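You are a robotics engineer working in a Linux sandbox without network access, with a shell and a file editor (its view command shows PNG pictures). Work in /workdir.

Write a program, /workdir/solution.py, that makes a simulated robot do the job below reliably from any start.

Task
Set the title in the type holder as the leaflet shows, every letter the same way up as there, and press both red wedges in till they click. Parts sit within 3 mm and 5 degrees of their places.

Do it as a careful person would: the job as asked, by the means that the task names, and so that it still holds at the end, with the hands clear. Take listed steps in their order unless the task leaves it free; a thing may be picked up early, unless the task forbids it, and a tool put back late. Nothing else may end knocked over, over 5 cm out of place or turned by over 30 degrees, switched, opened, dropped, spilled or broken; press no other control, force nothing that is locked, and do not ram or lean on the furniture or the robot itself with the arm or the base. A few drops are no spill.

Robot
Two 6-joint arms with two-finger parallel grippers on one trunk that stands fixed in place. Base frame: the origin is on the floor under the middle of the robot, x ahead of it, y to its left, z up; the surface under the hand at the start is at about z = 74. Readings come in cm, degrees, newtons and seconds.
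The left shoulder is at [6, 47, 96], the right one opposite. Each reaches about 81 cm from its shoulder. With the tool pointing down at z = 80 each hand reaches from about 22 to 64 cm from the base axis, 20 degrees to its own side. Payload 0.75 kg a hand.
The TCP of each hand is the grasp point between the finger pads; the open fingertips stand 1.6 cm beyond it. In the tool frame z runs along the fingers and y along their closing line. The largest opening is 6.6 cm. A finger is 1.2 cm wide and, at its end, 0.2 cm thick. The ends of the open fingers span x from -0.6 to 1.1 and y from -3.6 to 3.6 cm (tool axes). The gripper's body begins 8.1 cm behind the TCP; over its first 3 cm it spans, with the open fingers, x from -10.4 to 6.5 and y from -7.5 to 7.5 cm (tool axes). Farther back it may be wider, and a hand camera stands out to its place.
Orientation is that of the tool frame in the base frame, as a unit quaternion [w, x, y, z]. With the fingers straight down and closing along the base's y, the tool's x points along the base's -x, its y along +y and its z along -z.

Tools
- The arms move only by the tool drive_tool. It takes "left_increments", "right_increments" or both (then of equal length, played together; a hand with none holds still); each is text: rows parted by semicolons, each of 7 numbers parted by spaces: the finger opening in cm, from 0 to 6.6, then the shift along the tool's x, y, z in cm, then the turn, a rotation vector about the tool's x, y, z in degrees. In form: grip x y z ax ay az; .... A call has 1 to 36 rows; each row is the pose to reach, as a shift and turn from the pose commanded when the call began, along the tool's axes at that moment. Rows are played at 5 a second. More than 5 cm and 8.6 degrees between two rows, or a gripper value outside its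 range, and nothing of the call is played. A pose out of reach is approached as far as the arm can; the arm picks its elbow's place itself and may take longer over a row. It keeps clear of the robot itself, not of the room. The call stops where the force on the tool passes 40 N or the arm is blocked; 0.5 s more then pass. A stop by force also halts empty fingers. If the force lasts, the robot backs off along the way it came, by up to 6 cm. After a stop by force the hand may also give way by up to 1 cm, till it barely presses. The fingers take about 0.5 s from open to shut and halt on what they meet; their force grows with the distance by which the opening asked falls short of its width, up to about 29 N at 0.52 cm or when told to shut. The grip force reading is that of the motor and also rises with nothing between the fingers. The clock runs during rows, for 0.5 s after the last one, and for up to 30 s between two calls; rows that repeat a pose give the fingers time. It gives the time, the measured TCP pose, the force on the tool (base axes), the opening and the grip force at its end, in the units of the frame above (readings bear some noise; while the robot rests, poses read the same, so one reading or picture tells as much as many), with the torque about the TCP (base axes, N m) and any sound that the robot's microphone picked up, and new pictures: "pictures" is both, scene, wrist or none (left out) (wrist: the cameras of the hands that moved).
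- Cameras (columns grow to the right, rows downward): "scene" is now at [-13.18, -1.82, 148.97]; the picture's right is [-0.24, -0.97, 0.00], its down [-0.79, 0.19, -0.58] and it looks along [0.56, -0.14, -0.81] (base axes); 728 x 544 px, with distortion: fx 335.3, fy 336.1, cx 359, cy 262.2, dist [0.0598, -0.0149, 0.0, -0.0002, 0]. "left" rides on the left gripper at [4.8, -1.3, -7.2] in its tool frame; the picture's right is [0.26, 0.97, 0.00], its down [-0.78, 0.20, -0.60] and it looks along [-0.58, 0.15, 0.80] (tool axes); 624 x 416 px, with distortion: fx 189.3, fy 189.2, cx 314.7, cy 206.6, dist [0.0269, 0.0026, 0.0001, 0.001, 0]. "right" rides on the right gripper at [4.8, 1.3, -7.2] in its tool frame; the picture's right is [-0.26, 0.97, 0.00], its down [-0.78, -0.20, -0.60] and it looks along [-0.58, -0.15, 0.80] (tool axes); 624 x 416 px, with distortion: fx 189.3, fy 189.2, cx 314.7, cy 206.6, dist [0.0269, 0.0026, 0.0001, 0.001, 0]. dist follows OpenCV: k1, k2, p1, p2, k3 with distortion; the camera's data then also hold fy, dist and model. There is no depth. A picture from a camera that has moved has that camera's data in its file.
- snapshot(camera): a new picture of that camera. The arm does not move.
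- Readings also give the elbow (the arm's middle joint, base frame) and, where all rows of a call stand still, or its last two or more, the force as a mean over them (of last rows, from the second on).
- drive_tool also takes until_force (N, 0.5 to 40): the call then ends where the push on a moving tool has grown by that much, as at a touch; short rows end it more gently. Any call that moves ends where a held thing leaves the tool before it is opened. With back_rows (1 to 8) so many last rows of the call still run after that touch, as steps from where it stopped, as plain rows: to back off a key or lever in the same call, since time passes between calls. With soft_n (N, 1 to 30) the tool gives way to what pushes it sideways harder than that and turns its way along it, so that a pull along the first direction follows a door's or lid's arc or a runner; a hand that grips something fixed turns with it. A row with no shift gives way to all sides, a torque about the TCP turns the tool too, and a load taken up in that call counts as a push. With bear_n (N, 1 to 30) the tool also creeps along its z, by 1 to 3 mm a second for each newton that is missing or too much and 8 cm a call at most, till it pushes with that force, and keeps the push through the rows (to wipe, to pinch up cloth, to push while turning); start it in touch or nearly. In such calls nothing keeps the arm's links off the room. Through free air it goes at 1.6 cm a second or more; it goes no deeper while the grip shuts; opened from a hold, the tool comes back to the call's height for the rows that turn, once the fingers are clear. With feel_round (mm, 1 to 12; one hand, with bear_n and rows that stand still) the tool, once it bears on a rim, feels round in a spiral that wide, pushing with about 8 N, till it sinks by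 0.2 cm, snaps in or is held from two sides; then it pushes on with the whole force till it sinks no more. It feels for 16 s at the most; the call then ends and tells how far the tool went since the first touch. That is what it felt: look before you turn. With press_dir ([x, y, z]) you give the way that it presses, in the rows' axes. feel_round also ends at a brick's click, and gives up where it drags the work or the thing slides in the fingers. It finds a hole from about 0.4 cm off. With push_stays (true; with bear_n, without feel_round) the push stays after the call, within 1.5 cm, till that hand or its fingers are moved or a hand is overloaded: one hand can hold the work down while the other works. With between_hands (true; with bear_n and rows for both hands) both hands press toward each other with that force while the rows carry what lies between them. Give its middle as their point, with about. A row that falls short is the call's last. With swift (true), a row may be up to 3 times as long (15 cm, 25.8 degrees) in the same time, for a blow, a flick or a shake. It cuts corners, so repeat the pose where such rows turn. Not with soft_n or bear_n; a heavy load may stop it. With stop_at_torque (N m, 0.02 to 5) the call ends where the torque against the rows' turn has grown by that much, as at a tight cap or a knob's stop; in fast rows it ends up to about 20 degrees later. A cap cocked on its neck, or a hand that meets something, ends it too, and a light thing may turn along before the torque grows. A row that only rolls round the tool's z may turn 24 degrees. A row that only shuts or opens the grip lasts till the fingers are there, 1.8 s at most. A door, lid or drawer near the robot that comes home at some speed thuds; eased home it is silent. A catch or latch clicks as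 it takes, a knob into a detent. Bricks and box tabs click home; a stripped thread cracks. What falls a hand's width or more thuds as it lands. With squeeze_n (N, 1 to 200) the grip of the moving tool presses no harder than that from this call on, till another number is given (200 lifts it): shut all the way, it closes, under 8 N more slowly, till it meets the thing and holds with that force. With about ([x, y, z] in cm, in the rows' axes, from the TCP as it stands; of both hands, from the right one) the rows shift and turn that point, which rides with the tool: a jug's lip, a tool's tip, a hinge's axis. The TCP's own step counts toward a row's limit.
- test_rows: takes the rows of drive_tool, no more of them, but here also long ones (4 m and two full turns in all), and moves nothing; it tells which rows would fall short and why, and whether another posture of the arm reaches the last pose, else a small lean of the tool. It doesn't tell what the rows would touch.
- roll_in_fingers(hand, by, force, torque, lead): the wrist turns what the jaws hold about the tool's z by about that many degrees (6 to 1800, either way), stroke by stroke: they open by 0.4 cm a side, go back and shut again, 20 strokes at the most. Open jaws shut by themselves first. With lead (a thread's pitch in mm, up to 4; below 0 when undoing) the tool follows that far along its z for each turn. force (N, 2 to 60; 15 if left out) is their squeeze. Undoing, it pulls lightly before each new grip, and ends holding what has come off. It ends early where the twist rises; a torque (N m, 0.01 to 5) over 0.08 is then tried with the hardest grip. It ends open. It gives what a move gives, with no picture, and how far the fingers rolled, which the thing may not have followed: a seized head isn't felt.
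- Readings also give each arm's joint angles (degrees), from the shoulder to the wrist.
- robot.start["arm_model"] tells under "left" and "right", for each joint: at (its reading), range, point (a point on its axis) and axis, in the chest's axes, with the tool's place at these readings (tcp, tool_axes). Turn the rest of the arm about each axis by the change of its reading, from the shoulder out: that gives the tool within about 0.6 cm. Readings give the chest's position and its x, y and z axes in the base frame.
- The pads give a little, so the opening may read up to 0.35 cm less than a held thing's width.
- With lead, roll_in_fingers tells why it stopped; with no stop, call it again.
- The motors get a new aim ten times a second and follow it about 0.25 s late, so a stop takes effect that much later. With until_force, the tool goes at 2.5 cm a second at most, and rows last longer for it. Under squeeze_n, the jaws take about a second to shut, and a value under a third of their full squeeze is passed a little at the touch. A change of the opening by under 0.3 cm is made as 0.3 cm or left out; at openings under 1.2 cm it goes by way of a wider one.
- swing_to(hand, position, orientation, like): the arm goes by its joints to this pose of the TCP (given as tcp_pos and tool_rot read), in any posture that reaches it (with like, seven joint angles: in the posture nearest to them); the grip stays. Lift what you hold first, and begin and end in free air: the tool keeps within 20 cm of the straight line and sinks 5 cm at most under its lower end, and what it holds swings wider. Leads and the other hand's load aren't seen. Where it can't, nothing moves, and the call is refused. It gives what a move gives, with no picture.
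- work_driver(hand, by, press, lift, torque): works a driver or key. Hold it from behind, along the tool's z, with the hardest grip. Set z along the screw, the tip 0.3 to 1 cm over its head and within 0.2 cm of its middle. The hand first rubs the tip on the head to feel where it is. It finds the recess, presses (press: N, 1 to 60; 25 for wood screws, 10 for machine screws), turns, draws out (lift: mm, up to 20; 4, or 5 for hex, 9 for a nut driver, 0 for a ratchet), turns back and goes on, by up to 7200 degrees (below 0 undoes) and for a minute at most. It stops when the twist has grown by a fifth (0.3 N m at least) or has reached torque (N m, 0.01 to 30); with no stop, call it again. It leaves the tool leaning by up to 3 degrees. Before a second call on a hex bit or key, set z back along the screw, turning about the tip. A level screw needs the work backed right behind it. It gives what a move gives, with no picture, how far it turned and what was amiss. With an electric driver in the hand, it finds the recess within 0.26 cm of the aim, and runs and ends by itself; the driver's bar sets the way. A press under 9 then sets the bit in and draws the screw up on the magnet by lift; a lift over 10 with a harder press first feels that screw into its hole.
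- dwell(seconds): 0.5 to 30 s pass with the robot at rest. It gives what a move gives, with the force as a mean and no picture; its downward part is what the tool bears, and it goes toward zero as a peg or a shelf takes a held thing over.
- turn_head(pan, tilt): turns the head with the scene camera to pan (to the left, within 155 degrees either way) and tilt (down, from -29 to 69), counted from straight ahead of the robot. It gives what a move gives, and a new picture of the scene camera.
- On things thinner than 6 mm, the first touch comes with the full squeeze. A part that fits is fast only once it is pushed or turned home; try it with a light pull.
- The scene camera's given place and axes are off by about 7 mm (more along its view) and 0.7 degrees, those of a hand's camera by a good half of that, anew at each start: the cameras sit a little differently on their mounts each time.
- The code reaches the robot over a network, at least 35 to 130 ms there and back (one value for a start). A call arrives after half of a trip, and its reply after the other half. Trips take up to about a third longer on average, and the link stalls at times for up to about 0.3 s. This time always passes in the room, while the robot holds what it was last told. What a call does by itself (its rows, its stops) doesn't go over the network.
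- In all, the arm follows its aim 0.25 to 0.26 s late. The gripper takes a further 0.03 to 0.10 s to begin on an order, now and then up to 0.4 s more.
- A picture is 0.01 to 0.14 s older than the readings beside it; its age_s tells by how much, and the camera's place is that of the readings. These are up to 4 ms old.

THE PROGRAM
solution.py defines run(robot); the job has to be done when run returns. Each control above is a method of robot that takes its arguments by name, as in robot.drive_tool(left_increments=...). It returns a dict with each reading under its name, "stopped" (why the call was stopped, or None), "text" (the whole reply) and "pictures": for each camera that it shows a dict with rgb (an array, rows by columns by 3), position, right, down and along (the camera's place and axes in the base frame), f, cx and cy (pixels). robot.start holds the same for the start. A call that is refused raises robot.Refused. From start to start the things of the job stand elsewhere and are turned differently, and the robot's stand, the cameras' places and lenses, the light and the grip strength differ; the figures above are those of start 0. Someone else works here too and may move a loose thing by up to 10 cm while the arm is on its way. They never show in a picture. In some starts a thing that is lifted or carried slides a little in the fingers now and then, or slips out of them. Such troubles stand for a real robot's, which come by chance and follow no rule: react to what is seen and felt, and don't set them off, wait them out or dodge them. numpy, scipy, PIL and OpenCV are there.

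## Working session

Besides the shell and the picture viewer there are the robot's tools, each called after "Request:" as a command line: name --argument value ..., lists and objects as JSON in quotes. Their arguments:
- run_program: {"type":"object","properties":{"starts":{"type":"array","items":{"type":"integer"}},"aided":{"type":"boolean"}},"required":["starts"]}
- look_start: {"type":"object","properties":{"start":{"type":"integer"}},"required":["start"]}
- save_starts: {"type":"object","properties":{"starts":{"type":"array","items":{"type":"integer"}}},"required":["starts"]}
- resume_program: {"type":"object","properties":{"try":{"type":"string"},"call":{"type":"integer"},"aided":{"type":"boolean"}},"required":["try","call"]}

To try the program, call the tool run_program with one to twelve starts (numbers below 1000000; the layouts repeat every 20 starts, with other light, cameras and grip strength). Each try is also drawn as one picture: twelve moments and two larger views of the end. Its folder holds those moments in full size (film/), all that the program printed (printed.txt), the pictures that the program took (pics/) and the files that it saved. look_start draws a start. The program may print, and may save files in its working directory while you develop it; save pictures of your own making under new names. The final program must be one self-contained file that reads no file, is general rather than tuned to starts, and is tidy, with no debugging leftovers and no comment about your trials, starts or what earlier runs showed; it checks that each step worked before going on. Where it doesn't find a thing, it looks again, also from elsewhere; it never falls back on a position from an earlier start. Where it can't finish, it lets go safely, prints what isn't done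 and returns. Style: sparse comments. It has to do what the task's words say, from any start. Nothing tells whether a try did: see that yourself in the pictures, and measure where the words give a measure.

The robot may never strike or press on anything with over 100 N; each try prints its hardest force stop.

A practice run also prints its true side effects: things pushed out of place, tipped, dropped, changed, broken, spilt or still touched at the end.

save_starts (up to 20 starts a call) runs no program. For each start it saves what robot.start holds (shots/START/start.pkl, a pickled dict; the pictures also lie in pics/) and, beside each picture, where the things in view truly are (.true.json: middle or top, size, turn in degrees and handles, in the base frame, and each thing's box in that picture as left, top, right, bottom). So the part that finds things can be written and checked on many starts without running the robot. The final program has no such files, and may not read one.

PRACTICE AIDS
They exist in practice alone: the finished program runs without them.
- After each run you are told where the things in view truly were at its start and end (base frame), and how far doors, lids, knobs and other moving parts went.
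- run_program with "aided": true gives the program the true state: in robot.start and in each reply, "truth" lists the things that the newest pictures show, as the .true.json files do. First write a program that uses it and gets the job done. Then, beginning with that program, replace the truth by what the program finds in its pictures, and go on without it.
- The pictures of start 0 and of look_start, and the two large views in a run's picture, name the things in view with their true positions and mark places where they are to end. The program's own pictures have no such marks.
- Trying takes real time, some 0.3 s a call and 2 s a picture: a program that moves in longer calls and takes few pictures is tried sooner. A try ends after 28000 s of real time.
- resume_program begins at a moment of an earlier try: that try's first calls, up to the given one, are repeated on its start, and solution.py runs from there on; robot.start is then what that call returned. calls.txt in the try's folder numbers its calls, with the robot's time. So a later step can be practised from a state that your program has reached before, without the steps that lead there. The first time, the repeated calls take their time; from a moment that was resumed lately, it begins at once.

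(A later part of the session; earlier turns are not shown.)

```bash
cd /workdir && cat src/e_find.py
```

```text
# ---------------------------------------------------------------- finding things

def seek_holder(view, near, reach, turns):
    """Best match of the holder's top view around a guess: (score, pose)."""
    step, half = 0.25, np.array([11.5, 10.5])
    x, y = np.meshgrid(*(np.arange(-round(h / step), round(h / step) + 1) * step for h in half), indexing='ij')
    template = np.zeros((*x.shape, 2), np.float32)
    template[(x > 4.7) & (np.abs(y) < 0.8)] = -0.9, 0.8
    template[(np.abs(x) < 4.76) & (np.abs(y) < 9)] = -0.6, -0.9
    template[(np.abs(np.abs(x) - ROW_X) < ROW_HALF) & (np.abs(y) < END)] = -0.85, -0.9
    cut = int(5 / step)
    template, best = blur(template, 0.8)[cut:], (-1, near)
    for turn in turns:
        plane = near @ flat(0, 0, 1.6, turn)
        img, seen = view.rectify(plane, half + reach, step)
        score = correlate(tone(img)[cut:], seen[cut:], template)
        i, j = np.unravel_index(score.argmax(), score.shape)
        if score[i, j] > best[0]:
            best = score[i, j], plane @ pose((i * step - reach, j * step - reach, -1.6))
    return best


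def first_sight(view):
    """The holder's pose in a view whose camera is known only roughly, as fit() gives it."""
    guess, fits = seek_holder(view, np.eye(4), 3.5, range(-8, 9, 2))[1], []
    steps = np.diag([0, 0, 1.2, 5, 5, 0])[1:5]
    for step in [*steps, *-steps[1:]]:
        T = seek_holder(view, guess @ twist(step), 1.5, [0])[1]
        fits.append(fit([view], HOLDER, T, spread(2, 2, 3, 15, 15, 8), levels=(2,)))
    return fit([view], HOLDER, max(fits, key=lambda f: f.match).pose, spread(2, 2, 2, 12, 12, 8), rounds=15)


def top_templates(kinds):
    """Top views of the kinds at every turn on a 0.1 cm grid, as masks and zero-mean unit patterns."""
    def paint(polygons, turn):
        canvas = np.zeros((4 * 39, 4 * 39), np.uint8)
        for polygon in polygons:
            points = polygon[:, :2] @ flat(0, 0, 0, turn)[:2, :2].T * 40 + 77.5
            cv2.fillPoly(canvas, [np.round(points[:, ::-1]).astype(np.int32)], 1)
        return cv2.resize(canvas.astype(np.float32), (39, 39), interpolation=cv2.INTER_AREA)

    names, masks, patterns = [], [], []
    for kind in kinds:
        half = np.array(HEAD if kind == 'wedge' else (DEPTH, WIDTH[kind])) / 2
        shape, window = (glyph(kind), half + 0.03) if kind in LETTERS else ([slab(*half, 0)], half + 0.45)
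        for turn in range(0, 180 if kind in SYMMETRIC else 360, 10):
            mask = paint([slab(*np.maximum(window, [0, 1]), 0)], turn).ravel()
            pattern = blur(paint(shape, turn), 0.8).ravel()
            pattern -= pattern @ mask / mask.sum()
            names.append((kind, turn))
            masks.append(mask)
            patterns.append(mask * pattern / np.sqrt(mask @ pattern ** 2))
    return names, np.array(masks), np.array(patterns)


TEMPLATES = {kinds[0]: top_templates(kinds) for kinds in (LETTERS, ['spacer'], ['wedge'])}


def cue_for(family, img, seen):
    """The picture that tells this family of parts best, and a map of where one may be."""
    r, g, b = np.moveaxis(np.log(img + 8), -1, 0)
    feature = {'spacer': b - r + 0.3 * g, 'wedge': 1.5 * r - g - 0.2 * b}.get(family, g)
    feature = np.where(seen > 0, feature, np.median(feature[seen > 0])).astype(np.float32)
    if family in LETTERS:
        strokes = cv2.morphologyEx(feature, cv2.MORPH_TOPHAT, cv2.getStructuringElement(cv2.MORPH_ELLIPSE, (8, 8)))
        return feature + 2 * (g - b), blur(strokes, 6.5)[..., 0] / 0.11
    blob = (blur(feature, 4) - blur(feature, 16))[..., 0]
    return feature, blob / 0.1 if family == 'spacer' else blob / 0.2 * (blur(r - g, 3)[..., 0] > 0.55)


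def refine(views, kind, starts, sigmas, axes=None):
    """The part that explains the pictures best, fitted from several poses.

    The sigmas hold along and about the given axes, or else level ones through the part's middle.
    """
    fits = [fit(views, FACES[kind], T, doubt_in(T, pose(Part(kind, T).middle) if axes is None else axes, *sigmas))
            for T in starts]
    best = max(fits, key=lambda f: f.gain)
    return Part(kind, best.pose, best.match, best.gain)


def among(view, parts, middle):
    return with_scenery(view, [(HOLDER, np.eye(4))] + [(FACES[p.kind], p.pose) for p in parts if p.apart(middle) < 12], middle)


def grounds(view, x, y):
    """The heights at which something may stand at a spot: a galley is browner than the table."""
    img, seen = view.rectify(pose((x, y, 0.4)), (2.2, 2.2), 0.2)
    seen[4:-4, 4:-4] = 0
    brown = ((tone(img)[..., 1] > 0.7) * seen).sum() / (seen.sum() + 1)
    return [0] * int(brown < 0.65) + [GALLEY[2]] * int(brown > 0.25)


def identify(view, kind, top, yaw):
    """Fits a part whose top shows at a point; tries the turns and stances that look alike from above."""
    eye, starts = view.camera[:3, 3], []
    ways = [(STANCES[0], turn, 0) for turn in (range(0, 180, 20) if kind == 'O' else [0])]
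    if kind not in LETTERS:
        ways += itertools.product(STANCES[1:4:2], range(0, 360, 90), [0])
    if kind == 'wedge':
        ways += itertools.product(STANCES[1:2], (0, 180), (-0.65, 0.9))
    for z, (stance, turn, along) in itertools.product(grounds(view, *top[:2]), ways):
        height = z + np.ptp(apply(stance, BOX[kind])[:, 2])
        x, y, _ = eye + (top - eye) * (height - eye[2]) / (top[2] - eye[2])
        starts.append(resting(kind, stance, x, y, z, yaw + turn) @ pose(along * UP))
    return refine([view], kind, starts, (1, 1, 0.25, 1, 1, 40))


def find_parts(view, centre, reach, allowed):
    """Upright parts on the table or the galleys within reach of a point."""
    parts, base = [], np.mean(grounds(view, *centre[:2])) if reach < 8 else 0.4
    for family, (names, masks, patterns) in TEMPLATES.items():
        plane = pose((*centre[:2], base + HEIGHT[family]))
        img, seen = view.rectify(plane, (reach + 2.6, reach + 2.6), 0.1)
        if seen.sum() < 500:
            continue
        feature, cue = cue_for(family, img, seen)
        peaks = (cue > 1) & (cue == ndimage.maximum_filter(cue, 19)) & (ndimage.uniform_filter(seen, 21) > 0.93)
        peaks = np.argwhere(peaks[25:-25, 25:-25]) + 25
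        for i, j in sorted(peaks, key=lambda p: -cue[p[0], p[1]])[:14]:
            windows = np.lib.stride_tricks.sliding_window_view(feature[i - 25:i + 26, j - 25:j + 26], (39, 39))
            windows = windows.reshape(169, -1) - feature[i, j]
            variance = windows ** 2 @ masks.T - (windows @ masks.T) ** 2 / masks.sum(1)
            scores = windows @ patterns.T / np.sqrt(variance + 0.002 * masks.sum(1))
            shift, best = np.unravel_index(scores.argmax(), scores.shape)
            kind, turn = names[best]
            top = plane[:3, 3] + np.r_[np.add((i, j), divmod(shift, 13)) - 6 - len(seen) // 2, 0] * 0.1
            if scores.max() < 0.6 or not allowed(*top[:2]):
                continue
            part = identify(view, kind, top, turn)
            if part.upright and part.gain > 190 and part.score > max(0.5, 1.3 - scores.max()):
                top, yaw = apply(part.pose, HEIGHT[kind] * UP), yaw_of(part.pose)
                yaw = (yaw + 45) % 180 - 45 if kind in SYMMETRIC else yaw
                parts.append(Part(kind, flat(*top - HEIGHT[kind] * UP, yaw), (part.score + scores.max()) / 2, part.gain, True))
    parts.sort(key=lambda p: -p.score)
    return [p for n, p in enumerate(parts) if all(p.apart(other.middle) > 1.2 for other in parts[:n])]


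def coloured(view, kind):
    """Where a view shows the colour of a kind of part."""
    r, g, b = np.moveaxis(np.log(blur(view.img, 1) + 8), -1, 0)
    if kind == 'spacer':
        return (r - b < 0.11) & (g > 3.9)
    return (r - g > 0.55) & (g - b < 0.13) if kind == 'wedge' else (g - b > 0.33) & (2 * g - b - r > 0.1)


def stray_patches(view, kind, known):
    """Points where something of the kind's colour lies that is not a known part, the likeliest first."""
    holder = [np.vstack([slab(4.76, 9, 0), slab(4.49, 7.5, RIM)])] * (kind == 'spacer')
    marked = view.without([part.corners for part in known] + holder, 3)
    marked.img = np.float32(coloured(view, kind) * marked.free)
    plane = pose((*view.camera[:2, 3], 1.8))
    share = blur(marked.rectify(plane, (18, 18), 0.25)[0], 3)[..., 0]
    peaks = np.argwhere((share > 0.3) & (share == ndimage.maximum_filter(share, 11)))
    return [apply(plane, (*peak * 0.25 - 18, 0)) for peak in sorted(peaks, key=lambda p: -share[p[0], p[1]])]


def depth_in(points, parts, margin=0):
    """How deep points lie in the holder, the table or the parts, which are grown by the margin."""
    depths = [holder_height(*points[:, :2].T) - points[:, 2]]
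    for part in parts:
        local = apply(inv(part.pose), points)
        depths.append(np.minimum(local - BOX[part.kind].min(0), BOX[part.kind].max(0) - local).min(1) + margin)
    return np.max(depths, 0)


def odd_spots(views, kind, spot, known):
    """Places near a spot where the views agree on a colour that the scenery does not explain."""
    grid = np.mgrid[-4:4.1:0.25, -4:4.1:0.25, 0.6:4.4:0.25] + np.r_[spot[:2], 0][:, None, None, None]
    points, votes, count = grid.reshape(3, -1).T, 0, 1
    for view in views:
        change = blur((view.img - view.backdrop) / (view.backdrop.mean(2, keepdims=True) + 20), 1)
        odd = coloured(view, kind) & ((change.mean(2) > 0.1) | (view.behind == 0) if kind == 'spacer' else norm(change, axis=2) > 0.2)
        u, v = view.project(apply(inv(view.camera), points)).T
        odd, free = (ndimage.map_coordinates(blur(np.float32(a), 8)[..., 0], [v, u], order=0) for a in (odd * view.free, view.free))
        votes, count = votes + odd, count + free
    votes = (votes / count * (depth_in(points, known) < -0.4)).reshape(grid.shape[1:])
    peaks = np.flatnonzero((votes > max(0.08, 0.6 * votes.max())) & (votes == ndimage.maximum_filter(votes, 7)))
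    odd_spots.dbg = votes.max()  # DBG
    return points[sorted(peaks, key=lambda i: -votes.flat[i])[:3]]


CUBE_TURNS = [pose(turn=turn) for turn in Rotation.create_group('O').as_rotvec(degrees=True)]


def find_fallen(views, kind, spot, known, hints=()):
    """The part near a spot, however it lies, from several views; None if nothing there looks like it."""
    views = [among(view, known, np.r_[spot[:2], 2]) for view in views]
    middles, centred = [*odd_spots(views, kind, spot, known), *hints], pose(-HEIGHT[kind] / 2 * UP)
    find_fallen.dbg = [middles, odd_spots.dbg]  # DBG
    if not middles:
        return None
    doubt = doubt_in(centred, np.eye(4), 2, 2, 2, 60, 60, 60)

    def best(starts, faces, levels, rounds):
        fits = [fit(views, faces, T @ centred, doubt, levels, rounds) for T in starts]
        fits.sort(key=lambda f: 2 * abs(f.gain) * np.mean(depth_in(apply(f.pose, CORE[kind]), known) > 0) - f.gain)
        find_fallen.dbg.append(np.array([(f.match, f.gain / 1000) for f in fits[:2]]).ravel())  # DBG
        return [f.pose @ inv(centred) for f in fits], fits[0]

    turns = [flat(0, 0, 0, yaw) @ pose(turn=tilt) @ stance for stance in STANCES[:4:2] + STANCES[3:4]
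             for tilt in ((0, 0, 0), (35, 0, 0), (0, 35, 0)) for yaw in range(0, 360 if any(tilt) else 180, 30)]
    middles = [pose(middle - drop * UP) for middle in middles for drop in (0, 0.8)]
    blocks = best([middle @ turn for middle in middles for turn in turns], BLOCK[kind], (3,), 4)[0]
    block = best(blocks[:12], BLOCK[kind], (2,), 10)[0][0]
    poses = [block @ turn for turn in CUBE_TURNS]
    poses += [middle @ flat(0, 0, 0, yaw) for middle in middles for yaw in range(0, 360, 30)]
    poses += [middle @ pose(turn=(0, tilt, 0)) @ flat(0, 0, 0, yaw)
              for middle in middles for tilt in (-30, 30) for yaw in range(0, 360, 90)]
    poses = best(best(poses, FACES[kind], (2,), 6)[0][:10], FACES[kind], (2,), 10)[0]
    poses = best([T @ turn for T in poses[:1] for turn in CUBE_TURNS] + poses[1:4], FACES[kind], (2,), 6)[0]
    (T, *_), found = best(poses[:4], FACES[kind], (2, 1), 8)
    if kind == 'spacer' and T[2, 2] < 0:
        T = T @ STANCES[5]
    return Part(kind, T @ centred, found.match, found.gain) if found.gain > (400 if found.match > 0.4 else 1500) else None
```

```bash
cd /workdir && cat src/g_job.py
```

```text
# ---------------------------------------------------------------- planning

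# As on the leaflet: each row from right to left, the row by the handle first.
ROWS = ((ROW_X, ('P', 'O', 'C', 'K', 'E', 'T', 'wedge')),
        (-ROW_X, ('spacer', 'M', 'E', 'M', 'O', 'spacer', 'wedge')))


class Slot:
    def __init__(self, kind, x, y, before):
        self.kind, self.before, self.part, self.lookout = kind, before, None, None
        self.pose = pose((x, y, FLOOR))

    def entry(self):
        """Where the part goes down into the row: a little clear of its neighbour."""
        x, y, z = self.pose[:3, 3]
        if self.before and self.before.part:
            y += self.before.part.middle[1] - self.before.pose[1, 3]
        return pose((x, min(y + 0.45, END - WIDTH[self.kind] / 2 + 0.05), z))

    def holds(self, part):
        x, y, z = np.abs(part.pose - self.pose)[:3, 3]
        heading = abs(part.pose[0, 0]) if self.kind in SYMMETRIC else part.pose[0, 0]
        return part.upright and heading > 0.99 and x < 0.3 and z < 0.4 and y < (0.5 if self.pose[1, 3] > 3 else 0.9)


class Grasp:
    """The tool's pose in the frame of a part that rests in a stance. At yaw 90 or -90 it closes across the row.

    The fingertips go to a spot of the part, open by play more than it is wide; with no play they are shut.
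    """
    BLADE = np.vstack([FINGER[0][:4] * (1 - s) + FINGER[0][[4, 8, 7, 9]] * s for s in (0, 0.15, 0.3)])

    def __init__(self, arm, kind, stance, yaw, lean, spot=None, play=1.3):
        self.arm, self.kind, self.lean, self.rough = arm, kind, lean, spot is not None
        self.name = arm.side[0], yaw, lean, spot, play  # DBG
        corners, closing = apply(stance, BOX[kind]), flat(0, 0, 0, yaw)[:3, 1]
        usual = apply(stance, {'wedge': 2.1, 'spacer': 1.35}.get(kind, 1.5) * UP)
        usual[2] = max(usual[2], corners[:, 2].min() + 0.75)
        spot = usual if spot is None else apply(stance, spot)
        usual, spot = (p + closing * (closing @ (corners.mean(0) - p)) for p in (usual, spot))
        self.axis = np.abs(closing @ stance[:3, :3]).argmax()
        self.span = (*(HEAD if kind == 'wedge' else (DEPTH, WIDTH[kind])), HEIGHT[kind])[self.axis]
        self.opening = self.span + play if play else 0
        self.pivot = inv(stance) @ flat(*spot, yaw)
        self.tool = self.pivot @ hand_pose((-0.004 * lean, 0, 0), 0, lean) @ pose(-TIP)
        self.blades = apply(self.tool, np.vstack(both_fingers([self.BLADE], self.opening)))
        self.penalty = abs(lean - 28) / 25 + (self.axis > 0) + 2.5 * norm(spot - usual) + 2 * (1.3 - play)

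    def __repr__(self): return '<%s %s>' % (self.kind, self.name)  # DBG

    def hover(self, T):
        """The shift that takes the fingertips clear of a part at pose T."""
        top = apply(inv(self.pivot), BOX[self.kind])[:, 2].max()
        return (T @ self.pivot)[:3, 2] * (top + 2.2)


def effort(A, B):
    step = untwist(inv(A) @ B)
    return norm(step[:3]) / 50 + norm(step[3:]) / 200


class Planner:
    """Chooses the next leg for a part: into its slot, or to a stop on the table where it is turned or handed over."""

    def __init__(self, job, slot, part):
        self.table, self.arms, self.failed, self.slot, self.part = job.table, job.arms, job.failed, slot, part
        self.others, self.ideal = [p for p in job.parts() if p is not part], 0
        room = np.min([self.table.off_holder, self.table.off_galleys, self.table.off_foreign]
                      + [np.hypot(self.table.x - p.middle[0], self.table.y - p.middle[1]) - 2 for p in self.others], 0)
        self.spots = []
        for x, y in ((-11, 0), (-12, 5), (-12, -5), (-16, 0)):
            merit = np.minimum(room, 5) - 0.3 * np.hypot(self.table.x - x, self.table.y - y)
            self.spots.append([layer.flat[merit.argmax()] for layer in (self.table.x, self.table.y)])

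    def grasps(self, stance, yaws=(-90, 90, 0, 180), **how):
        return [Grasp(arm, self.part.kind, stance, yaw, lean, **how) for arm in self.arms for yaw in yaws
                for lean in (50, 42, 35, 30, 24, 15, 3, -10, -20, -30, -48)]

    def stops(self, stance):
        return [resting(self.part.kind, stance, x, y, 0, yaw) for x, y in self.spots for yaw in range(-180, 180, 30)]

    def cost(self, grasp, T):
        """How hard it is to hold the part at pose T with this grasp; infinite if it cannot be done."""
        tool = T @ grasp.tool
        if tool[2, 2] > -0.55 or abs(tool[2, 1]) > 0.7:
            return np.inf
        strain = grasp.arm.strain(tool)
        if np.isinf(strain) or self.table.headroom(tool, self.others) < 0:
            return np.inf
        points = apply(T, grasp.blades)
        near = [part for part in self.others if part.apart(T[:3, 3]) < 8]
        sunk = max(0, 0.05 + depth_in(points, near, 0.15).max())
        if sunk > 0.4 * grasp.rough:
            return np.inf
        low = max(0, 4.9 - apply(tool, HAND)[:, 2].min())
        misses = sum(max(0, 3 - 20 * effort(tool, failed)) for failed in self.failed)
        risk = 0.7 * low + 12 * sunk + 3 * abs(tool[2, 1]) + 8 * self.table.intrusion(tool, grasp.opening) + misses
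        return max(strain, grasp.arm.strain(lifted(tool, 4))) + risk

    def settings(self):
        """The ways to hold an upright part in its slot: (cost, grasp, pose)."""
        slot, ways = self.slot, []
        for grasp in self.grasps(STANCES[0]):
            for turn in (0,) if slot.kind in LETTERS else (0, 180):
                if grasp.axis == 0 and 10 < grasp.lean < 40:
                    entry, home = (T @ flat(0, 0, 0, turn) for T in (slot.entry(), slot.pose))
                    cost = max(self.cost(grasp, entry), self.cost(grasp, home))
                    if slot.kind == 'wedge':
                        cost += grasp.arm.strain(lifted(home @ grasp.tool, -3))
                    ways.append((cost + 2 * grasp.penalty, grasp, entry))
        return [way for way in ways if way[0] < np.inf]

    def turnings(self):
        """The ways to put a toppled part down a quarter turn nearer to upright."""
        stance, settings, ways = self.part.stance, self.settings(), []
        stops = [T for better in STANCES if round(better[2, 2] - stance[2, 2]) == 1 for T in self.stops(better)]
        onward = [min(self.least(settings, T), 8) if T[2, 2] > 0.5 else 0 for T in stops]
        for grasp in self.grasps(stance):
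            costs = [self.cost(grasp, T) + rest for T, rest in zip(stops, onward)]
            ways.append((min(costs), grasp, stops[np.argmin(costs)]))
        return [way for way in ways if way[0] < np.inf]

    def least(self, ways, T):
        return min([cost + self.cost(grasp, T) for cost, grasp, _ in ways] + [np.inf])

    def takings(self, grasps):
        """The best of some grasps for the part where it is: (cost, grasp)."""
        costs = [(self.cost(grasp, self.part.pose) + grasp.penalty, grasp) for grasp in grasps]
        return sorted((pair for pair in costs if pair[0] < np.inf), key=lambda pair: pair[0])[:40]

    def to_stops(self, grasps, stance, ways=()):
        stops = self.stops(stance)
        onward = [min(self.least(ways, T), self.ideal + 10) if ways else self.ideal + 3 for T in stops]
        return [(cost + 3 + rest + self.cost(grasp, T) + effort(self.part.pose, T), grasp, T)
                for cost, grasp in self.takings(grasps) for T, rest in zip(stops, onward)]

    def rescues(self):
        """Legs that take an awkward part by any spot the fingers can get at, and put it down as it hangs."""
        kind, turned, legs = self.part.kind, frame((0, 0, 0), self.part.pose[:3, :3].T), []
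        body = np.array([DEPTH, WIDTH[kind], SHOULDER if kind in LETTERS else HEIGHT[kind]]) / 2
        for axis, closing in enumerate(turned[:3, :3].T):
            if abs(closing[2]) < 0.7:
                across = np.cross(closing, UP) / np.hypot(*closing[:2])
                stance = inv(frame((0, 0, 0), [across, closing, np.cross(across, closing)])) @ turned
                offsets = [np.insert(uv, axis, 0) * (body - 0.3) for uv in itertools.product((-1, -0.5, 0, 0.5, 1), repeat=2)]
                grasps = [grasp for offset in offsets if turned[2, :3] @ offset > -0.2 for play in (1.3, 0.6)
                          for grasp in self.grasps(stance, (0, 180), spot=body[2] * UP + offset, play=play)]
                legs += self.to_stops(grasps, stance)
        return legs

    def drags(self):
        """Legs that draw the part, under the shut fingertips, to where it may be gripped."""
        part, legs = self.part, []
        stance = frame((0, 0, 0), part.pose[:3, :3].T)
        top = apply(inv(part.pose), np.r_[part.middle[:2], part.corners[:, 2].max() + 0.2])
        touches, grips = self.takings(self.grasps(stance, range(-180, 180, 30), spot=top, play=0)), self.grasps(part.stance)
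        for yaw, length in itertools.product(range(0, 360, 45), (1.5, 3)):
            shift = flat(0, 0, 0, yaw)[:3, 0] * length
            T = pose(shift) @ part.pose
            jam = np.mean([depth_in(apply(part.pose, CORE[part.kind]) + s * shift, self.others) > 0 for s in (0.5, 1)])
            onward = min(6, *(self.cost(grasp, T) for grasp in grips)) + 0.2 * norm(T[:2, 3] - self.spots[0])
            legs += [(self.ideal + 6 + cost + 40 * jam + onward + self.cost(grasp, T), grasp, T) for cost, grasp in touches]
        return legs

    def leg(self):
        """(cost, part, grasp, pose to bring it to). Only a part that is sure goes straight into its slot."""
        part, standing = self.part, self.part.stance[2, 2] > 0.5
        ways = self.settings() if standing else self.turnings()
        self.ideal = min([12] + [way[0] for way in ways])
        legs = [(np.inf, None, None)] + [(cost + self.cost(grasp, part.pose) + effort(part.pose, T), grasp, T)
                                         for cost, grasp, T in ways if part.sure or not standing]
        for extra, more in ((4, lambda: self.to_stops(self.grasps(part.stance), part.stance, ways)),
                            (9, self.rescues), (10, self.drags)):
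            if min(leg[0] for leg in legs) > self.ideal + extra:
                legs += more()
        cost, grasp, T = min(legs, key=lambda leg: leg[0])
        return cost + 5 * max(0, 0.75 - part.score), part, grasp, T


# ---------------------------------------------------------------- the job

TABLE_Z, CARRY = 74.0, 5.2


class Job:
    def __init__(self, robot):
        self.robot, self.calibration = robot, Calibration()
        self.arms = [Arm(robot, side, self.calibration) for side in ('right', 'left')]
        self.slots, self.loose, self.failed = [], [], []
        self.table = self.active = self.grasp = self.in_hand = self.as_taken = None
        self.last_at, self.disturbed = np.zeros(3), False
        for x, kinds in ROWS:
            for i, kind in enumerate(kinds):
                y = -END + sum(WIDTH[k] for k in kinds[:i]) + WIDTH[kind] / 2
                self.slots.append(Slot(kind, x, y, self.slots[-1] if i else None))

    def placed(self):
        return [slot.part for slot in self.slots if slot.part]

    def parts(self):
        return self.loose + self.placed()

    def missing(self, kind):
        return sum(slot.kind == kind for slot in self.slots) - sum(part.kind == kind for part in self.parts())

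    # ------------------------------------------------------------ getting ready

    def prepare(self):
        for arm in self.arms:
            arm.move(hand_pose((32, 24 * arm.sign, 99), 0, 0), touching=True)
            arm.swing(hand_pose((32, 24 * arm.sign, 99), 0, 0))
            for where, yaw, lean in (((44, 22, 100), 0, -75), ((44, 28, 102), 15, -85), ((38, 10, 92), 0, 10)):
                arm.move(hand_pose(np.multiply(where, (1, arm.sign, 1)), yaw * arm.sign, lean))
                if calibrate_mount(arm):
                    break
            arm.move(hand_pose((31, 45 * arm.sign, 99), 20 * arm.sign, 0), grip=6.6)
        self.find_holder()
        for arm in self.arms:
            self.calibrate(arm)
            for galley in self.table.galleys:
                if galley[1, 3] * arm.sign > 0:
                    for along in (-6, 0, 7):
                        self.survey(apply(galley, (along, 0, 0)), arm)

    def find_holder(self):
        for pan, tilt in ((0, 50), (20, 55), (-20, 55), (0, 40)):
            view = View(self.robot.turn_head(pan=pan, tilt=tilt)['pictures']['scene'])
            guess = seek_holder(view, flat(45, 0, TABLE_Z, 0), 28, range(-180, 180, 10))[1]
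            score, guess = seek_holder(view, guess, 2, range(-6, 7, 2))
            T, _, match, _ = fit([view], HOLDER, guess, spread(2, 2, 0.3, 1, 1, 8), levels=(1,))
            say('holder', '%.2f %.2f' % (score, match), T[:3, 3], '%.1f' % yaw_of(T))  # DBG
            if score > 0.6 and match > 0.5:
                self.calibration.origin = flat(*T[:2, 3], TABLE_Z, yaw_of(T))
                view.camera = inv(self.calibration.origin) @ view.camera
                self.table = Table(view)
                SHOTS.append(dict(side='scene', reply={'pictures': {'scene': self.robot.snapshot(camera='scene')['pictures']['scene']}}, camera=view.camera, tag='scene'))  # DBG
                return
        raise Trouble('the type holder is not in sight')

    def calibrate(self, arm):
        """Learns the arm's errors from four looks at the holder that agree."""
        good, before = 0, copy.deepcopy(vars(self.calibration))
        arm.tag = 'calibrate'  # DBG
        stations = ((-3, 9, 13, 90, 30), (-4, 5, 10, 60, 30), (-3, 6, 9, 115, 30), (-7, 7, 9, 90, 10),
                    (-5, 7, 12, 75, 25), (-2, 6, 11, 90, 33), (-6, 4, 12, 100, 20))
        for least, (x, y, z, yaw, lean) in itertools.product((0.5, 0.42, 0.33), stations):
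            view = self.look_from(arm, hand_pose((x, arm.sign * y, z), arm.sign * yaw, lean))
            if good and self.locate_holder(view, least) is not None:
                good += 1
            else:
                vars(self.calibration).update(copy.deepcopy(before))
                view.camera = arm.camera_at(view.q)
                T, info, match, _ = first_sight(view)
                say('first look', '%.2f' % match, untwist(T))  # DBG
                good = int(match > least)
                if good:
                    self.calibration.learn(view, T, info)
            if good == 4:
                img, seen = view.rectify(pose(RIM * UP), (0.5, 6), 0.25)
                grey = np.median(img[seen > 0], 0)
                arm.gains = grey.mean() / grey
                return
        raise Trouble('the %s hand cannot make out the holder' % arm.side)

    # ------------------------------------------------------------ looking

    def locate_holder(self, view, least=0.3, held=()):
        """Updates the calibration; returns where this view shows the holder, or None."""
        doubt = self.calibration.doubt(view)
        clear = view.without([part.corners for part in (*self.parts(), *held)], 3)
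        T, info, match, _ = fit([clear], HOLDER, np.eye(4), 2 * doubt)
< truncated lines 272-385 >
...+= seen
        return seen[0] if seen[0].kind == part.kind and seen[0].sure >= part.sure else None

    # ------------------------------------------------------------ moving about

    def park(self):
        arm, self.active = self.active, None
        if arm:
            self.route(arm, hand_pose((-15, 30 * arm.sign, 17), 70 * arm.sign, 15), hold=0)

    def travel(self, arm, goal, **options):
        if self.active is not arm:
            self.park()
        self.active = arm
        self.route(arm, goal, **options)

    def room(self, arm, q):
        return min(self.table.headroom(arm.tool_at(q), self.parts()), arm.chain.leeway(q), 0.6)

    def route(self, arm, goal, **options):
        """Goes to a pose by a way that keeps above the things on the table."""
        for clearance in (8.3, 12):
            start, best = arm.tool(), None
            first = arm.line(lifted(start, clearance - start[2, 3]), speed=2) if start[2, 3] < clearance - 0.3 else []
            q = first[-1] if first else arm.q
            for back, up in ((0, 0), (0, 3), (6, 2), (12, 4)):
                path = arm.sweep(q, goal)
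                if back or up:
                    path = arm.sweep(q, pose((-back, 0, up)) @ arm.tool_at(path[len(path) // 2]))
                    path += arm.sweep(path[-1], goal)
                room = min(self.room(arm, p) for p in path) - sum(self.table.intrusion(arm.tool_at(p), 6.6) for p in path)
                if best is None or room > best[0] + 0.3:
                    best = room, path
                if room > 0.5:
                    break
            if arm.follow(first + best[1], **options):
                return
        raise Stopped(goal)

    def look_from(self, arm, T):
        self.travel(arm, T, grip=6.6, hold=2, picture=True)
        return arm.look()

    # ------------------------------------------------------------ handling

    def held(self):
        return Part(self.grasp.kind, self.active.tool() @ self.in_hand)

    def hand_for(self, T):
        return T @ inv(self.in_hand)

    def short_of(self, T):
        return (T - self.held().pose)[:3, 3]

    def approach(self, part, grasp):
        """Brings the open fingers over the part and looks again; returns it, or None if it is not there."""
        arm, hover = grasp.arm, grasp.hover(part.pose)
        self.travel(arm, lifted(pose(hover) @ part.pose @ grasp.tool, 2), grip=grasp.opening or 4.5, hold=0)
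        for _ in range(3):
            arm.move(pose(hover) @ part.pose @ grasp.tool, speed=1.5, hold=2, picture=True)
            seen = self.recognise(part, arm.look())
            if seen is None:
                return None
            if part.kind in SYMMETRIC and (inv(part.pose) @ seen.pose)[0, 0] < 0:
                seen = self.loose[self.loose.index(seen)] = Part(seen.kind, seen.pose @ flat(0, 0, 0, 180), seen.score, seen.gain, seen.sure)
            shift, turn, part = seen.apart(part.middle), norm(untwist(inv(part.pose) @ seen.pose)[3:]), seen
            if turn > 15 or np.isinf(arm.strain(part.pose @ grasp.tool)):
                return None
            if shift < 0.7 and turn < 5:
                break
        return part

    def pick(self, part, grasp):
        """Takes the part up; False if that did not work."""
        arm = grasp.arm
        arm.tag = 'pick ' + part.kind  # DBG
        part = self.approach(part, grasp)
        if part is None:
            return False
        hover, goal = grasp.hover(part.pose), part.pose @ grasp.tool
        up = hover / norm(hover)
        arm.move(pose(hover - 1.5 * up) @ goal, speed=1)
        arm.creep((goal - arm.tool())[:3, 3] + 0.45 * up)
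        for _ in range(4):
            if arm.creep((goal - arm.tool())[:3, 3] * [0.7, 0.7, 1]) or (arm.tool() - goal)[2, 3] < 0.15:
                break
        offset = (inv(arm.tool()) @ part.pose - inv(grasp.tool))[:3, 3] * [1, 0, 1]
        arm.fingers(0, rows=3)
        say('  gripped', arm.gap, (arm.tool() - goal)[:3, 3])  # DBG
        self.loose.remove(part)
        if abs(arm.gap + 0.04 - grasp.span) > (0.19 if part.sure else 0.7):
            arm.relax(grasp.opening)
            return False
        self.grasp, arm.load = grasp, arm.gap
        self.in_hand = self.as_taken = pose(offset) @ inv(grasp.tool)
        rise = CARRY - part.corners[:, 2].min()
        arm.move(lifted(arm.tool(), rise), speed=1.2, hold=2, picture=True, touching=True)
        self.check_hold(arm.look())
        return True

    def check_hold(self, view):
        """Measures how the part sits in the fingers."""
        part = Part(self.grasp.kind, view.tool @ self.as_taken)
        pivot = part.pose @ self.grasp.pivot

        def slid(shifts, turns):
            starts = [pivot @ pose((x, 0, 0), (0, turn, 0)) @ inv(pivot) @ part.pose for x in shifts for turn in turns]
            return refine([view], part.kind, starts, (0.4, 0.06, 0.25, 0.7, 4, 1), pivot)

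        seen = slid([0], [0])
        if seen.score < 0.65:
            seen, turned = slid([0, -0.4, 0.4], [0]), slid([0], [-30, -15, 15, 30])
            if turned.score > max(0.72, seen.score + 0.1):
                seen = turned
        say('  held', untwist(inv(part.pose) @ seen.pose), '%.2f' % seen.score)  # DBG
        if seen.score > 0.45:
            self.in_hand = inv(view.tool) @ seen.pose

    def touch_down(self, T):
        """Lowers the held part till it stands."""
        for _ in range(9):
            if self.active.creep(-np.clip(-self.short_of(T)[2], 0.35, 0.8) * UP):
                if self.short_of(T)[2] > -0.2 or self.active.force[2] > 5:
                    break
        say('  down at', -self.short_of(T))  # DBG

    def let_go(self, opening):
        arm, part = self.active, self.held()
        rise = part.corners[:, 2].max() + 2.2 - apply(arm.tool(), TIP)[2]
        self.grasp = None
        arm.relax(opening)
        arm.move(lifted(arm.tool(), rise), speed=1, hold=2, picture=True)
        return arm.look()

    def put_down(self, T):
        arm, grasp = self.active, self.grasp
        arm.tag = 'put ' + grasp.kind  # DBG
        self.travel(arm, self.hand_for(lifted(T, CARRY)), hold=0)
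        arm.move(self.hand_for(lifted(T, 1.4)), speed=1.5, hold=2, picture=True)
        self.check_hold(arm.look())
        self.touch_down(T)
        self.last_at = self.held().middle
        self.note_parts(self.let_go(grasp.opening), self.last_at, 5)

    def set_aside(self):
        """Puts whatever is held down on a free spot of the table."""
        part = self.held()
        planner = Planner(self, None, part)
        self.put_down(min(planner.stops(part.stance), key=lambda T: planner.cost(self.grasp, T) + effort(part.pose, T)))

    def drag(self, part, grasp, goal):
        """Sets the shut fingertips on a part and draws it toward the goal."""
        arm, shift = grasp.arm, (goal - part.pose)[:3, 3]
        arm.tag = 'drag ' + part.kind  # DBG
        self.failed.append(goal @ grasp.tool)
        part = self.approach(part, grasp)
        if part is None:
            return
        self.loose.remove(part)
        touch = part.pose @ grasp.tool
        arm.fingers(0, rows=3)
        arm.move(lifted(touch, 0.5), speed=1)
        for _ in range(5):
            if arm.creep((touch - arm.tool())[:3, 3] * [0.7, 0.7, 0] - 0.45 * UP):
                break
        for _ in range(9):
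            rest = (touch - arm.tool())[:3, 3] * [1, 1, 0] + shift
            if norm(rest) < 0.3 or norm(arm.force) > 18:
                break
            arm.creep(0.6 * rest / norm(rest) - 0.2 * UP * (arm.force[2] < 4))
        arm.relax(0)
        arm.move(lifted(arm.tool(), 3), speed=1, touching=True)

    def enter_row(self, entry):
        """Lowers the held part between the walls of its row. False if it stays on top of them."""
        arm, rim = self.active, RIM - FLOOR
        arm.move(self.hand_for(lifted(entry, 2.8)), speed=1.2, hold=2, picture=True)
        view = arm.look()
        self.check_hold(view)
        holder = self.locate_holder(view, held=[self.held()])
        if holder is not None:
            entry = pose(apply(holder, entry[:3, 3]) - entry[:3, 3]) @ entry
        arm.move(self.hand_for(lifted(entry, rim + 0.9)), speed=0.7)
        arm.creep(self.short_of(lifted(entry, rim + 0.35)))
        sway = 0.35
        for _ in range(9):
            blocked = arm.creep(np.maximum(self.short_of(entry), (-1, -1, -0.75)))
            if blocked and self.short_of(entry)[2] < -0.3:
                arm.wiggle(self.short_of(entry) * [1, 1, 0], np.array([sway, 0, 0]))
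                sway += 0.2
            off = -self.short_of(entry)
            say('  enter', off, blocked, arm.force)  # DBG
            if off[2] < 0.3 or sway > 0.7:
                break
        return off[2] < 0.6 and abs(off[0]) < 0.25

    def close_up(self, slot):
        """Slides the held part along the row till it and those before it move no farther."""
        for _ in range(5):
            before = self.short_of(slot.pose)[1]
            self.active.creep(np.array([0, -0.5, 0]))
            if self.short_of(slot.pose)[1] < before + 0.2 and before > -0.25:
                break
        say('  in at', -self.short_of(slot.pose), self.active.force)  # DBG

    def press_home(self, entry):
        """Pushes the held wedge down, keeping it upright, till it clicks."""
        arm = self.active
        clicks, anchor = arm.clicks, arm.tool()[:3, 3] - [0, 0.05, 0]
        for _ in range(16):
            astray = (anchor - arm.tool()[:3, 3]) * [1, 1, 0]
            if arm.clicks > clicks or norm(astray) > 0.5 or norm(arm.force) > 35:
                break
            arm.bear_down(2.5, 0.7 * astray)
            say('  press', -self.short_of(entry), arm.force)  # DBG

    def insert(self, slot, entry):
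        arm, grasp = self.active, self.grasp
        arm.tag = 'insert ' + grasp.kind  # DBG
        self.travel(arm, self.hand_for(lifted(entry, CARRY - FLOOR)), hold=0)
        for aside in (0, 0, 0.2, -0.2):
            clicks = arm.clicks
            if self.enter_row(pose((aside, 0, 0)) @ entry):
                if slot.kind != 'wedge':
                    self.close_up(slot)
                    break
                if arm.clicks == clicks:
                    self.press_home(entry)
            if slot.kind == 'wedge' and arm.clicks > clicks:
                break
            arm.relax(0)
            arm.load = grasp.span
            arm.move(lifted(arm.tool(), 3.5), speed=1, touching=True)
        else:
            self.failed.append(entry @ grasp.tool)
            self.disturbed = True
            return
        part = Part(slot.kind, pose((0, -self.short_of(entry)[1], 0)) @ entry)
        view = self.let_go(grasp.span + 0.7)
        slot.lookout, self.last_at = (arm, arm.tool()), part.middle
        if slot.kind != 'wedge':
            self.confirm(slot, part, view)
        elif arm.clicks > clicks:
            slot.part = part

    def confirm(self, slot, part, view):
        """Counts the part as set if it is seen to stand in its slot."""
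        slot.part, self.last_at = None, part.middle
        view = among(self.align(view, [part]), self.parts(), part.middle)
        starts = [pose((0, y, 0)) @ part.pose for y in (0, -0.4, 0.4)]
        seen = refine([view], slot.kind, starts, (0.15, 0.5, 0.1, 1, 1, 1))
        say('  SET', seen, untwist(inv(slot.pose) @ seen.pose))  # DBG
        if seen.score < 0.45 or seen.gain < 450 or not slot.holds(seen):
            say('TROUBLE not confirmed')  # DBG
            seen = self.inspect(slot.kind, part.middle, [part.middle])
        if seen and slot.holds(seen):
            slot.part = Part(slot.kind, pose((0, seen.middle[1] - part.middle[1], 0)) @ part.pose)
        elif seen:
            self.loose.append(seen)

    def review(self):
        """Checks the open end of each row, where something may have been knocked over."""
        self.disturbed = False
        for slot in reversed(self.slots):
            if slot.part and any(empty.before is slot for empty in self.empty_slots()):
                self.confirm(slot, slot.part, self.look_from(*slot.lookout))

    # ------------------------------------------------------------ the whole

    def empty_slots(self):
        return [slot for slot in self.slots if not slot.part]

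    def next_leg(self):
        """What lies on the holder goes first, else a part for the next slot."""
        slots = {slot.kind: slot for slot in reversed(self.empty_slots())}
        wanted = self.empty_slots()[0].kind
        parts = [p for p in self.loose if p.on_holder()] or [p for p in self.loose if p.kind == wanted]
        cost, part, grasp, goal = min((Planner(self, slots[p.kind], p).leg() for p in parts), key=lambda leg: leg[0])
        say('PLAN', '%.1f' % cost, part, grasp, goal is not None and Part(part.kind, goal))  # DBG
        return part, grasp, goal

    def advance(self):
        """Brings one part a leg nearer to its slot."""
        part, grasp, goal = self.next_leg()
        self.last_at = part.middle
        self.disturbed |= part.on_holder()
        if grasp is None:
            self.loose.remove(part)
        elif not grasp.opening:
            self.drag(part, grasp, goal)
        elif not self.pick(part, grasp):
            say('TROUBLE not picked')  # DBG
            self.failed.append(part.pose @ grasp.tool)
        elif Part(part.kind, goal).on_holder():
            self.insert(self.empty_slots()[0], goal)
        else:
            self.put_down(goal)

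    def step(self):
        lost = [kind for kind in WIDTH if self.missing(kind) > 0]
        if self.grasp:
            self.set_aside()
        elif lost:
            self.search(lost[0], self.last_at)
        elif self.disturbed and not any(part.on_holder() for part in self.loose):
            self.review()
        else:
            self.advance()

    def work(self):
        best, steps = len(self.slots), 0
        while self.empty_slots():
            if len(self.empty_slots()) < best:
                best, steps, self.failed = len(self.empty_slots()), 0, []
            steps += 1
            if steps > 50:
                raise Trouble('too many tries have failed')
            try:
                self.step()
            except Dropped:
                fallen = self.held()
                self.last_at, self.grasp, self.active.load = fallen.middle, None, None
                self.disturbed |= fallen.on_holder()
                say('TROUBLE dropped at', self.last_at, self.active.tag)  # DBG
            except Stopped as stop:
                say('TROUBLE stopped')  # DBG
                self.failed.append(stop.goal)

    def give_up(self):
        """Puts down what is held and takes the hand away."""
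        for step in (lambda: self.grasp and self.set_aside(), self.park):
            try:
                step()
            except (Trouble, self.robot.Refused) as trouble:
                print('While letting go:', trouble)
```

```bash
cd /workdir && cat dev/fc.py fc.sh build.sh drops.sh lg.sh st.sh; cat src/z_run.py; ls cases | wc -l
```

```text
# find_fallen benchmark: fc.py k n [pattern]
exec(open('dev/env.py').read())
def load(f):
    k,raw,t=pickle.load(open(f,'rb')); V=Lazy(raw)[:]; return k,V,[Part(a,b) for a,b in raw[0]['known']],t
if __name__=='__main__':
  for f in sorted(glob.glob('cases/'+(sys.argv[3] if len(sys.argv)>3 else '')+'*'))[int(sys.argv[1])::int(sys.argv[2])]:
    k,V,known,t=load(f); t0=time.time(); p=find_fallen(V,k,V[0].spot,known); d=find_fallen.dbg
    if not t: print(f[6:-4],k,'EMPTY','FALSE' if p else 'OK',d[-1],flush=True); continue
    e=norm(p.middle-t['c']) if p else 9; tilt=t.get('tilt',0); dt=tilt_of(p.pose)-tilt if p else 99
    if k=='spacer' and p: dt=min(dt,180-tilt_of(p.pose)-tilt,key=abs)
    print(f[6:-4],k,'OK' if e<.7 and abs(dt)<10 else 'BAD','t%d'%tilt,t['c'][:2].round(),'e%.1f %.0f'%(e,dt),d[-1],'%.0fs'%(time.time()-t0),flush=True)
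#!/bin/bash
cd /workdir; export OMP_NUM_THREADS=1
python3 dev/fc.py 0 2 > /tmp/fc0 2>&1 & python3 dev/fc.py 1 2 > /tmp/fc1 2>&1; wait; sort /tmp/fc0 /tmp/fc1 > $1; grep -c " OK" $1; grep -v " OK" $1
#!/bin/bash
# build.sh [dev-run-file]: concatenates src into solution.py ; FINAL=1 strips debug lines
cd /workdir
if [ -n "$1" ]; then cat src/[a-y]_*.py dev/ck.py "$1" > solution.py; else cat src/[a-z]_*.py > solution.py; fi
if [ -n "$FINAL" ]; then sed -i '/# DBG$/d' solution.py; fi
python3 -m py_compile solution.py
#!/bin/bash
# drops.sh lift carry tilt maxn weights : solution.py with forced drops
cd /workdir; (cat src/[a-z]_*.py; echo "LIFT,CARRY_P,TILT,MAXN,WEIGHT=$1,$2,$3,$4,dict($5)"; cat dev/drop.py) > solution.py; python3 -m py_compile solution.py
#!/bin/bash
# lg.sh run-glob : trouble-related log lines
for r in /workdir/runs/$1*; do echo "== $(basename $r) $(grep -c PLAN $r/log.txt) legs"; grep -E "${2:-TROUBLE|INSPECT|FORCED|!!.*(stopped|reach|pop)|Error|Trouble}" $r/log.txt | cut -c1-${3:-150}; done
#!/bin/bash
for r in /workdir/runs/$1*; do echo $(basename $r) forced $(grep -c FORCED $r/log.txt) drops $(grep -c "TROUBLE dropped" $r/log.txt) legs $(grep -c PLAN $r/log.txt) notpicked $(grep -c "not picked" $r/log.txt) insp $(grep -c INSPECT $r/log.txt) none $(grep INSPECT $r/log.txt | grep -c None) rough $(grep PLAN $r/log.txt | grep -c array) drags $(grep PLAN $r/log.txt | grep -c ", 0)>") unconf $(grep -c "not confirmed" $r/log.txt) stops $(grep -c "TROUBLE stopped" $r/log.txt); done


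def run(robot):
    job = Job(robot)
    try:
        job.prepare()
        job.work()
        job.park()
        print('The title is set and both wedges have clicked.')
    except (Trouble, robot.Refused) as trouble:
        say(traceback.format_exc())  # DBG
        job.give_up()
        print('Stopped: %s. Not set: %s.' % (trouble, ', '.join(slot.kind for slot in job.empty_slots()) or 'nothing'))
    except Exception as e: say(traceback.format_exc()); print('crash', e)  # DBG
    pickle.dump(SHOTS, open('shots.pkl', 'wb'))  # DBG
199
```

```bash
cd /workdir && sed -n 268,390p src/g_job.py
```

```text
        """Updates the calibration; returns where this view shows the holder, or None."""
        doubt = self.calibration.doubt(view)
        clear = view.without([part.corners for part in (*self.parts(), *held)], 3)
        T, info, match, _ = fit([clear], HOLDER, np.eye(4), 2 * doubt)
        jump = untwist(T)
        say('  holder', jump, '%.2f' % match, '%.1f' % (jump @ inv(doubt) @ jump))  # DBG
        if match < least or jump @ inv(doubt) @ jump > 30:
            return None
        return self.calibration.learn(view, T, info)

    def align(self, view, held=()):
        """Shifts the view so that it shows the holder exactly in its place."""
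        holder = self.locate_holder(view, held=held)
        if holder is not None:
            view.camera, view.slack = inv(holder) @ view.camera, min(view.slack, 0.07)
        return view

    def note_parts(self, view, centre, reach):
        """Brings the list of loose parts up to date with those that the view shows upright."""
        found = find_parts(view, centre, reach, lambda x, y: (abs(x) > 5.2 or abs(y) > 9.5) and self.table.within(x, y))
        for part in found:
            part.score -= 0.3 * part.apart(view.camera[:3, 3]) / view.camera[2, 3]
            old = [p for p in self.loose if p.apart(part.middle) < 1.5]
            if not old or part.score > old[0].score - 0.05:
                self.loose = [p for p in self.loose if p not in old] + [part]
            twins = [p for p in self.loose if p.kind == part.kind and p not in found]
            if twins and self.missing(part.kind) < 0:
                self.loose.remove(min(twins, key=lambda p: p.apart(part.middle)))
        say('  seen', found)  # DBG
        return found

    def arms_for(self, spot):
        first = self.active if self.active and abs(spot[1]) < 6 else self.arms[int(spot[1] > 0)]
        return sorted(self.arms, key=lambda arm: arm is not first)

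    def can_look(self, arm, T):
        return arm.strain(T) < 2 and self.table.headroom(T, self.parts()) > 1 and not self.table.intrusion(T, 6.6)

    def survey(self, spot, arm):
        """Looks down on a spot and notes the parts round it."""
        arm.tag = 'survey'  # DBG
        for back in (0, 3, 6, 10):
            for yaw, lean in ((90, 25), (120, 25), (60, 10)):
                T = hand_pose((spot[0] - back, spot[1] + 4 * arm.sign, 11), yaw * arm.sign, lean)
                if self.can_look(arm, T):
                    view = self.look_from(arm, T)
                    self.note_parts(view, view.camera[:3, 3], 13)
                    return view

    def circle(self, spot):
        """Slanting views of a spot from several sides."""
        def stations(arm):
            found = {}
            for yaw in range(-180, 180, 15):
                for distance, lean in itertools.product((16, 21, 27), (0, 12, -10, 24)):
                    T = hand_pose((0, 0, 0), yaw, lean)
                    camera = T @ arm.mount()
                    T[:3, 3] = np.r_[spot[:2], 1.5] - camera[:3, 3] - distance * camera[:3, 2]
                    if yaw not in found and self.can_look(arm, T):
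                        found[yaw] = T
            return list(found.values())

        arm, poses = max(((arm, stations(arm)) for arm in self.arms_for(spot)), key=lambda a: min(len(a[1]), 14))
        poses.sort(key=lambda T: arm.joints_for(T)[5])
        arm.tag = 'circle'  # DBG
        chosen = sorted({round(s * (len(poses) - 1)) for s in (0.05, 0.35, 0.65, 0.95)}) if poses else []
        views = [self.look_from(arm, poses[i]) for i in chosen]
        for view in views:
            view.slack = 0.35
            if norm(spot[:2]) < 10:
                self.align(view)
        return views

    def inspect(self, kind, spot, hints=()):
        """Looks a spot over for a part in any position."""
        views = self.circle(spot)
        part = find_fallen(views, kind, spot, self.parts(), hints) if views else None
        say('  INSPECT', kind, spot[:2], part, find_fallen.dbg[-1])  # DBG
        for s, v in zip(SHOTS[-len(views):], views): s.update(camera=v.camera, slack=v.slack, tag='circle ' + kind, spot=spot, known=[(p.kind, p.pose) for p in self.parts()])  # DBG
        return part and self.table.settle(part)

    def search(self, kind, near):
        """Looks for a part that is not on the list, first round where it was last."""
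        spots = sorted(itertools.product((-16, -6, 4, 12), range(-30, 31, 10)), key=lambda spot: norm(spot - near[:2]))
        missing, tried, unlikely = self.missing(kind), [], []

        def follow(leads):
            for lead in leads:
                if self.missing(kind) >= missing and all(norm((lead - other)[:2]) > 3 for other in tried):
                    tried.append(lead)
                    self.loose += filter(None, [self.inspect(kind, lead)])
            return self.missing(kind) < missing

        for spot in [near] + spots:
            view = self.survey(spot, self.arms_for(spot)[0])
            leads = [] if view is None else stray_patches(view, kind, self.parts())
            unlikely += [lead for lead in leads if norm(lead - near) < 20]
            leads = [lead for lead in leads if self.table.within(*lead[:2])][:2]
            if follow(sorted(leads, key=lambda lead: norm(lead - near)) + [near]):
                return
        tried.clear()
        if not follow(sorted(unlikely, key=lambda lead: norm(lead - near))):
            raise Trouble('no %s is left to be found' % kind)

    def recognise(self, part, view):
        """Finds a listed part again at about its place and lists it anew; None if it is not there."""
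        self.loose.remove(part)
        seen = []
        if part.upright and not part.on_holder() and view.camera[2, 2] < -0.75:
            seen = [p for p in self.note_parts(view, part.middle, 5) if p in self.loose and p.apart(part.middle) < 2]
        if not seen:
            starts = [pose((x, y, 0)) @ part.pose for x in (-0.45, 0, 0.45) for y in (-0.45, 0, 0.45)]
            seen = [refine([among(view, self.parts(), part.middle)], part.kind, starts, (0.6, 0.6, 0.15, 2, 2, 10))]
            say('  relocated', seen)  # DBG
            if seen[0].gain < (150 if seen[0].score > 0.4 else 400):
                return None
            seen[0].sure = part.sure and seen[0].score > 0.65
            self.loose += seen
        return seen[0] if seen[0].kind == part.kind and seen[0].sure >= part.sure else None

    # ------------------------------------------------------------ moving about

    def park(self):
```

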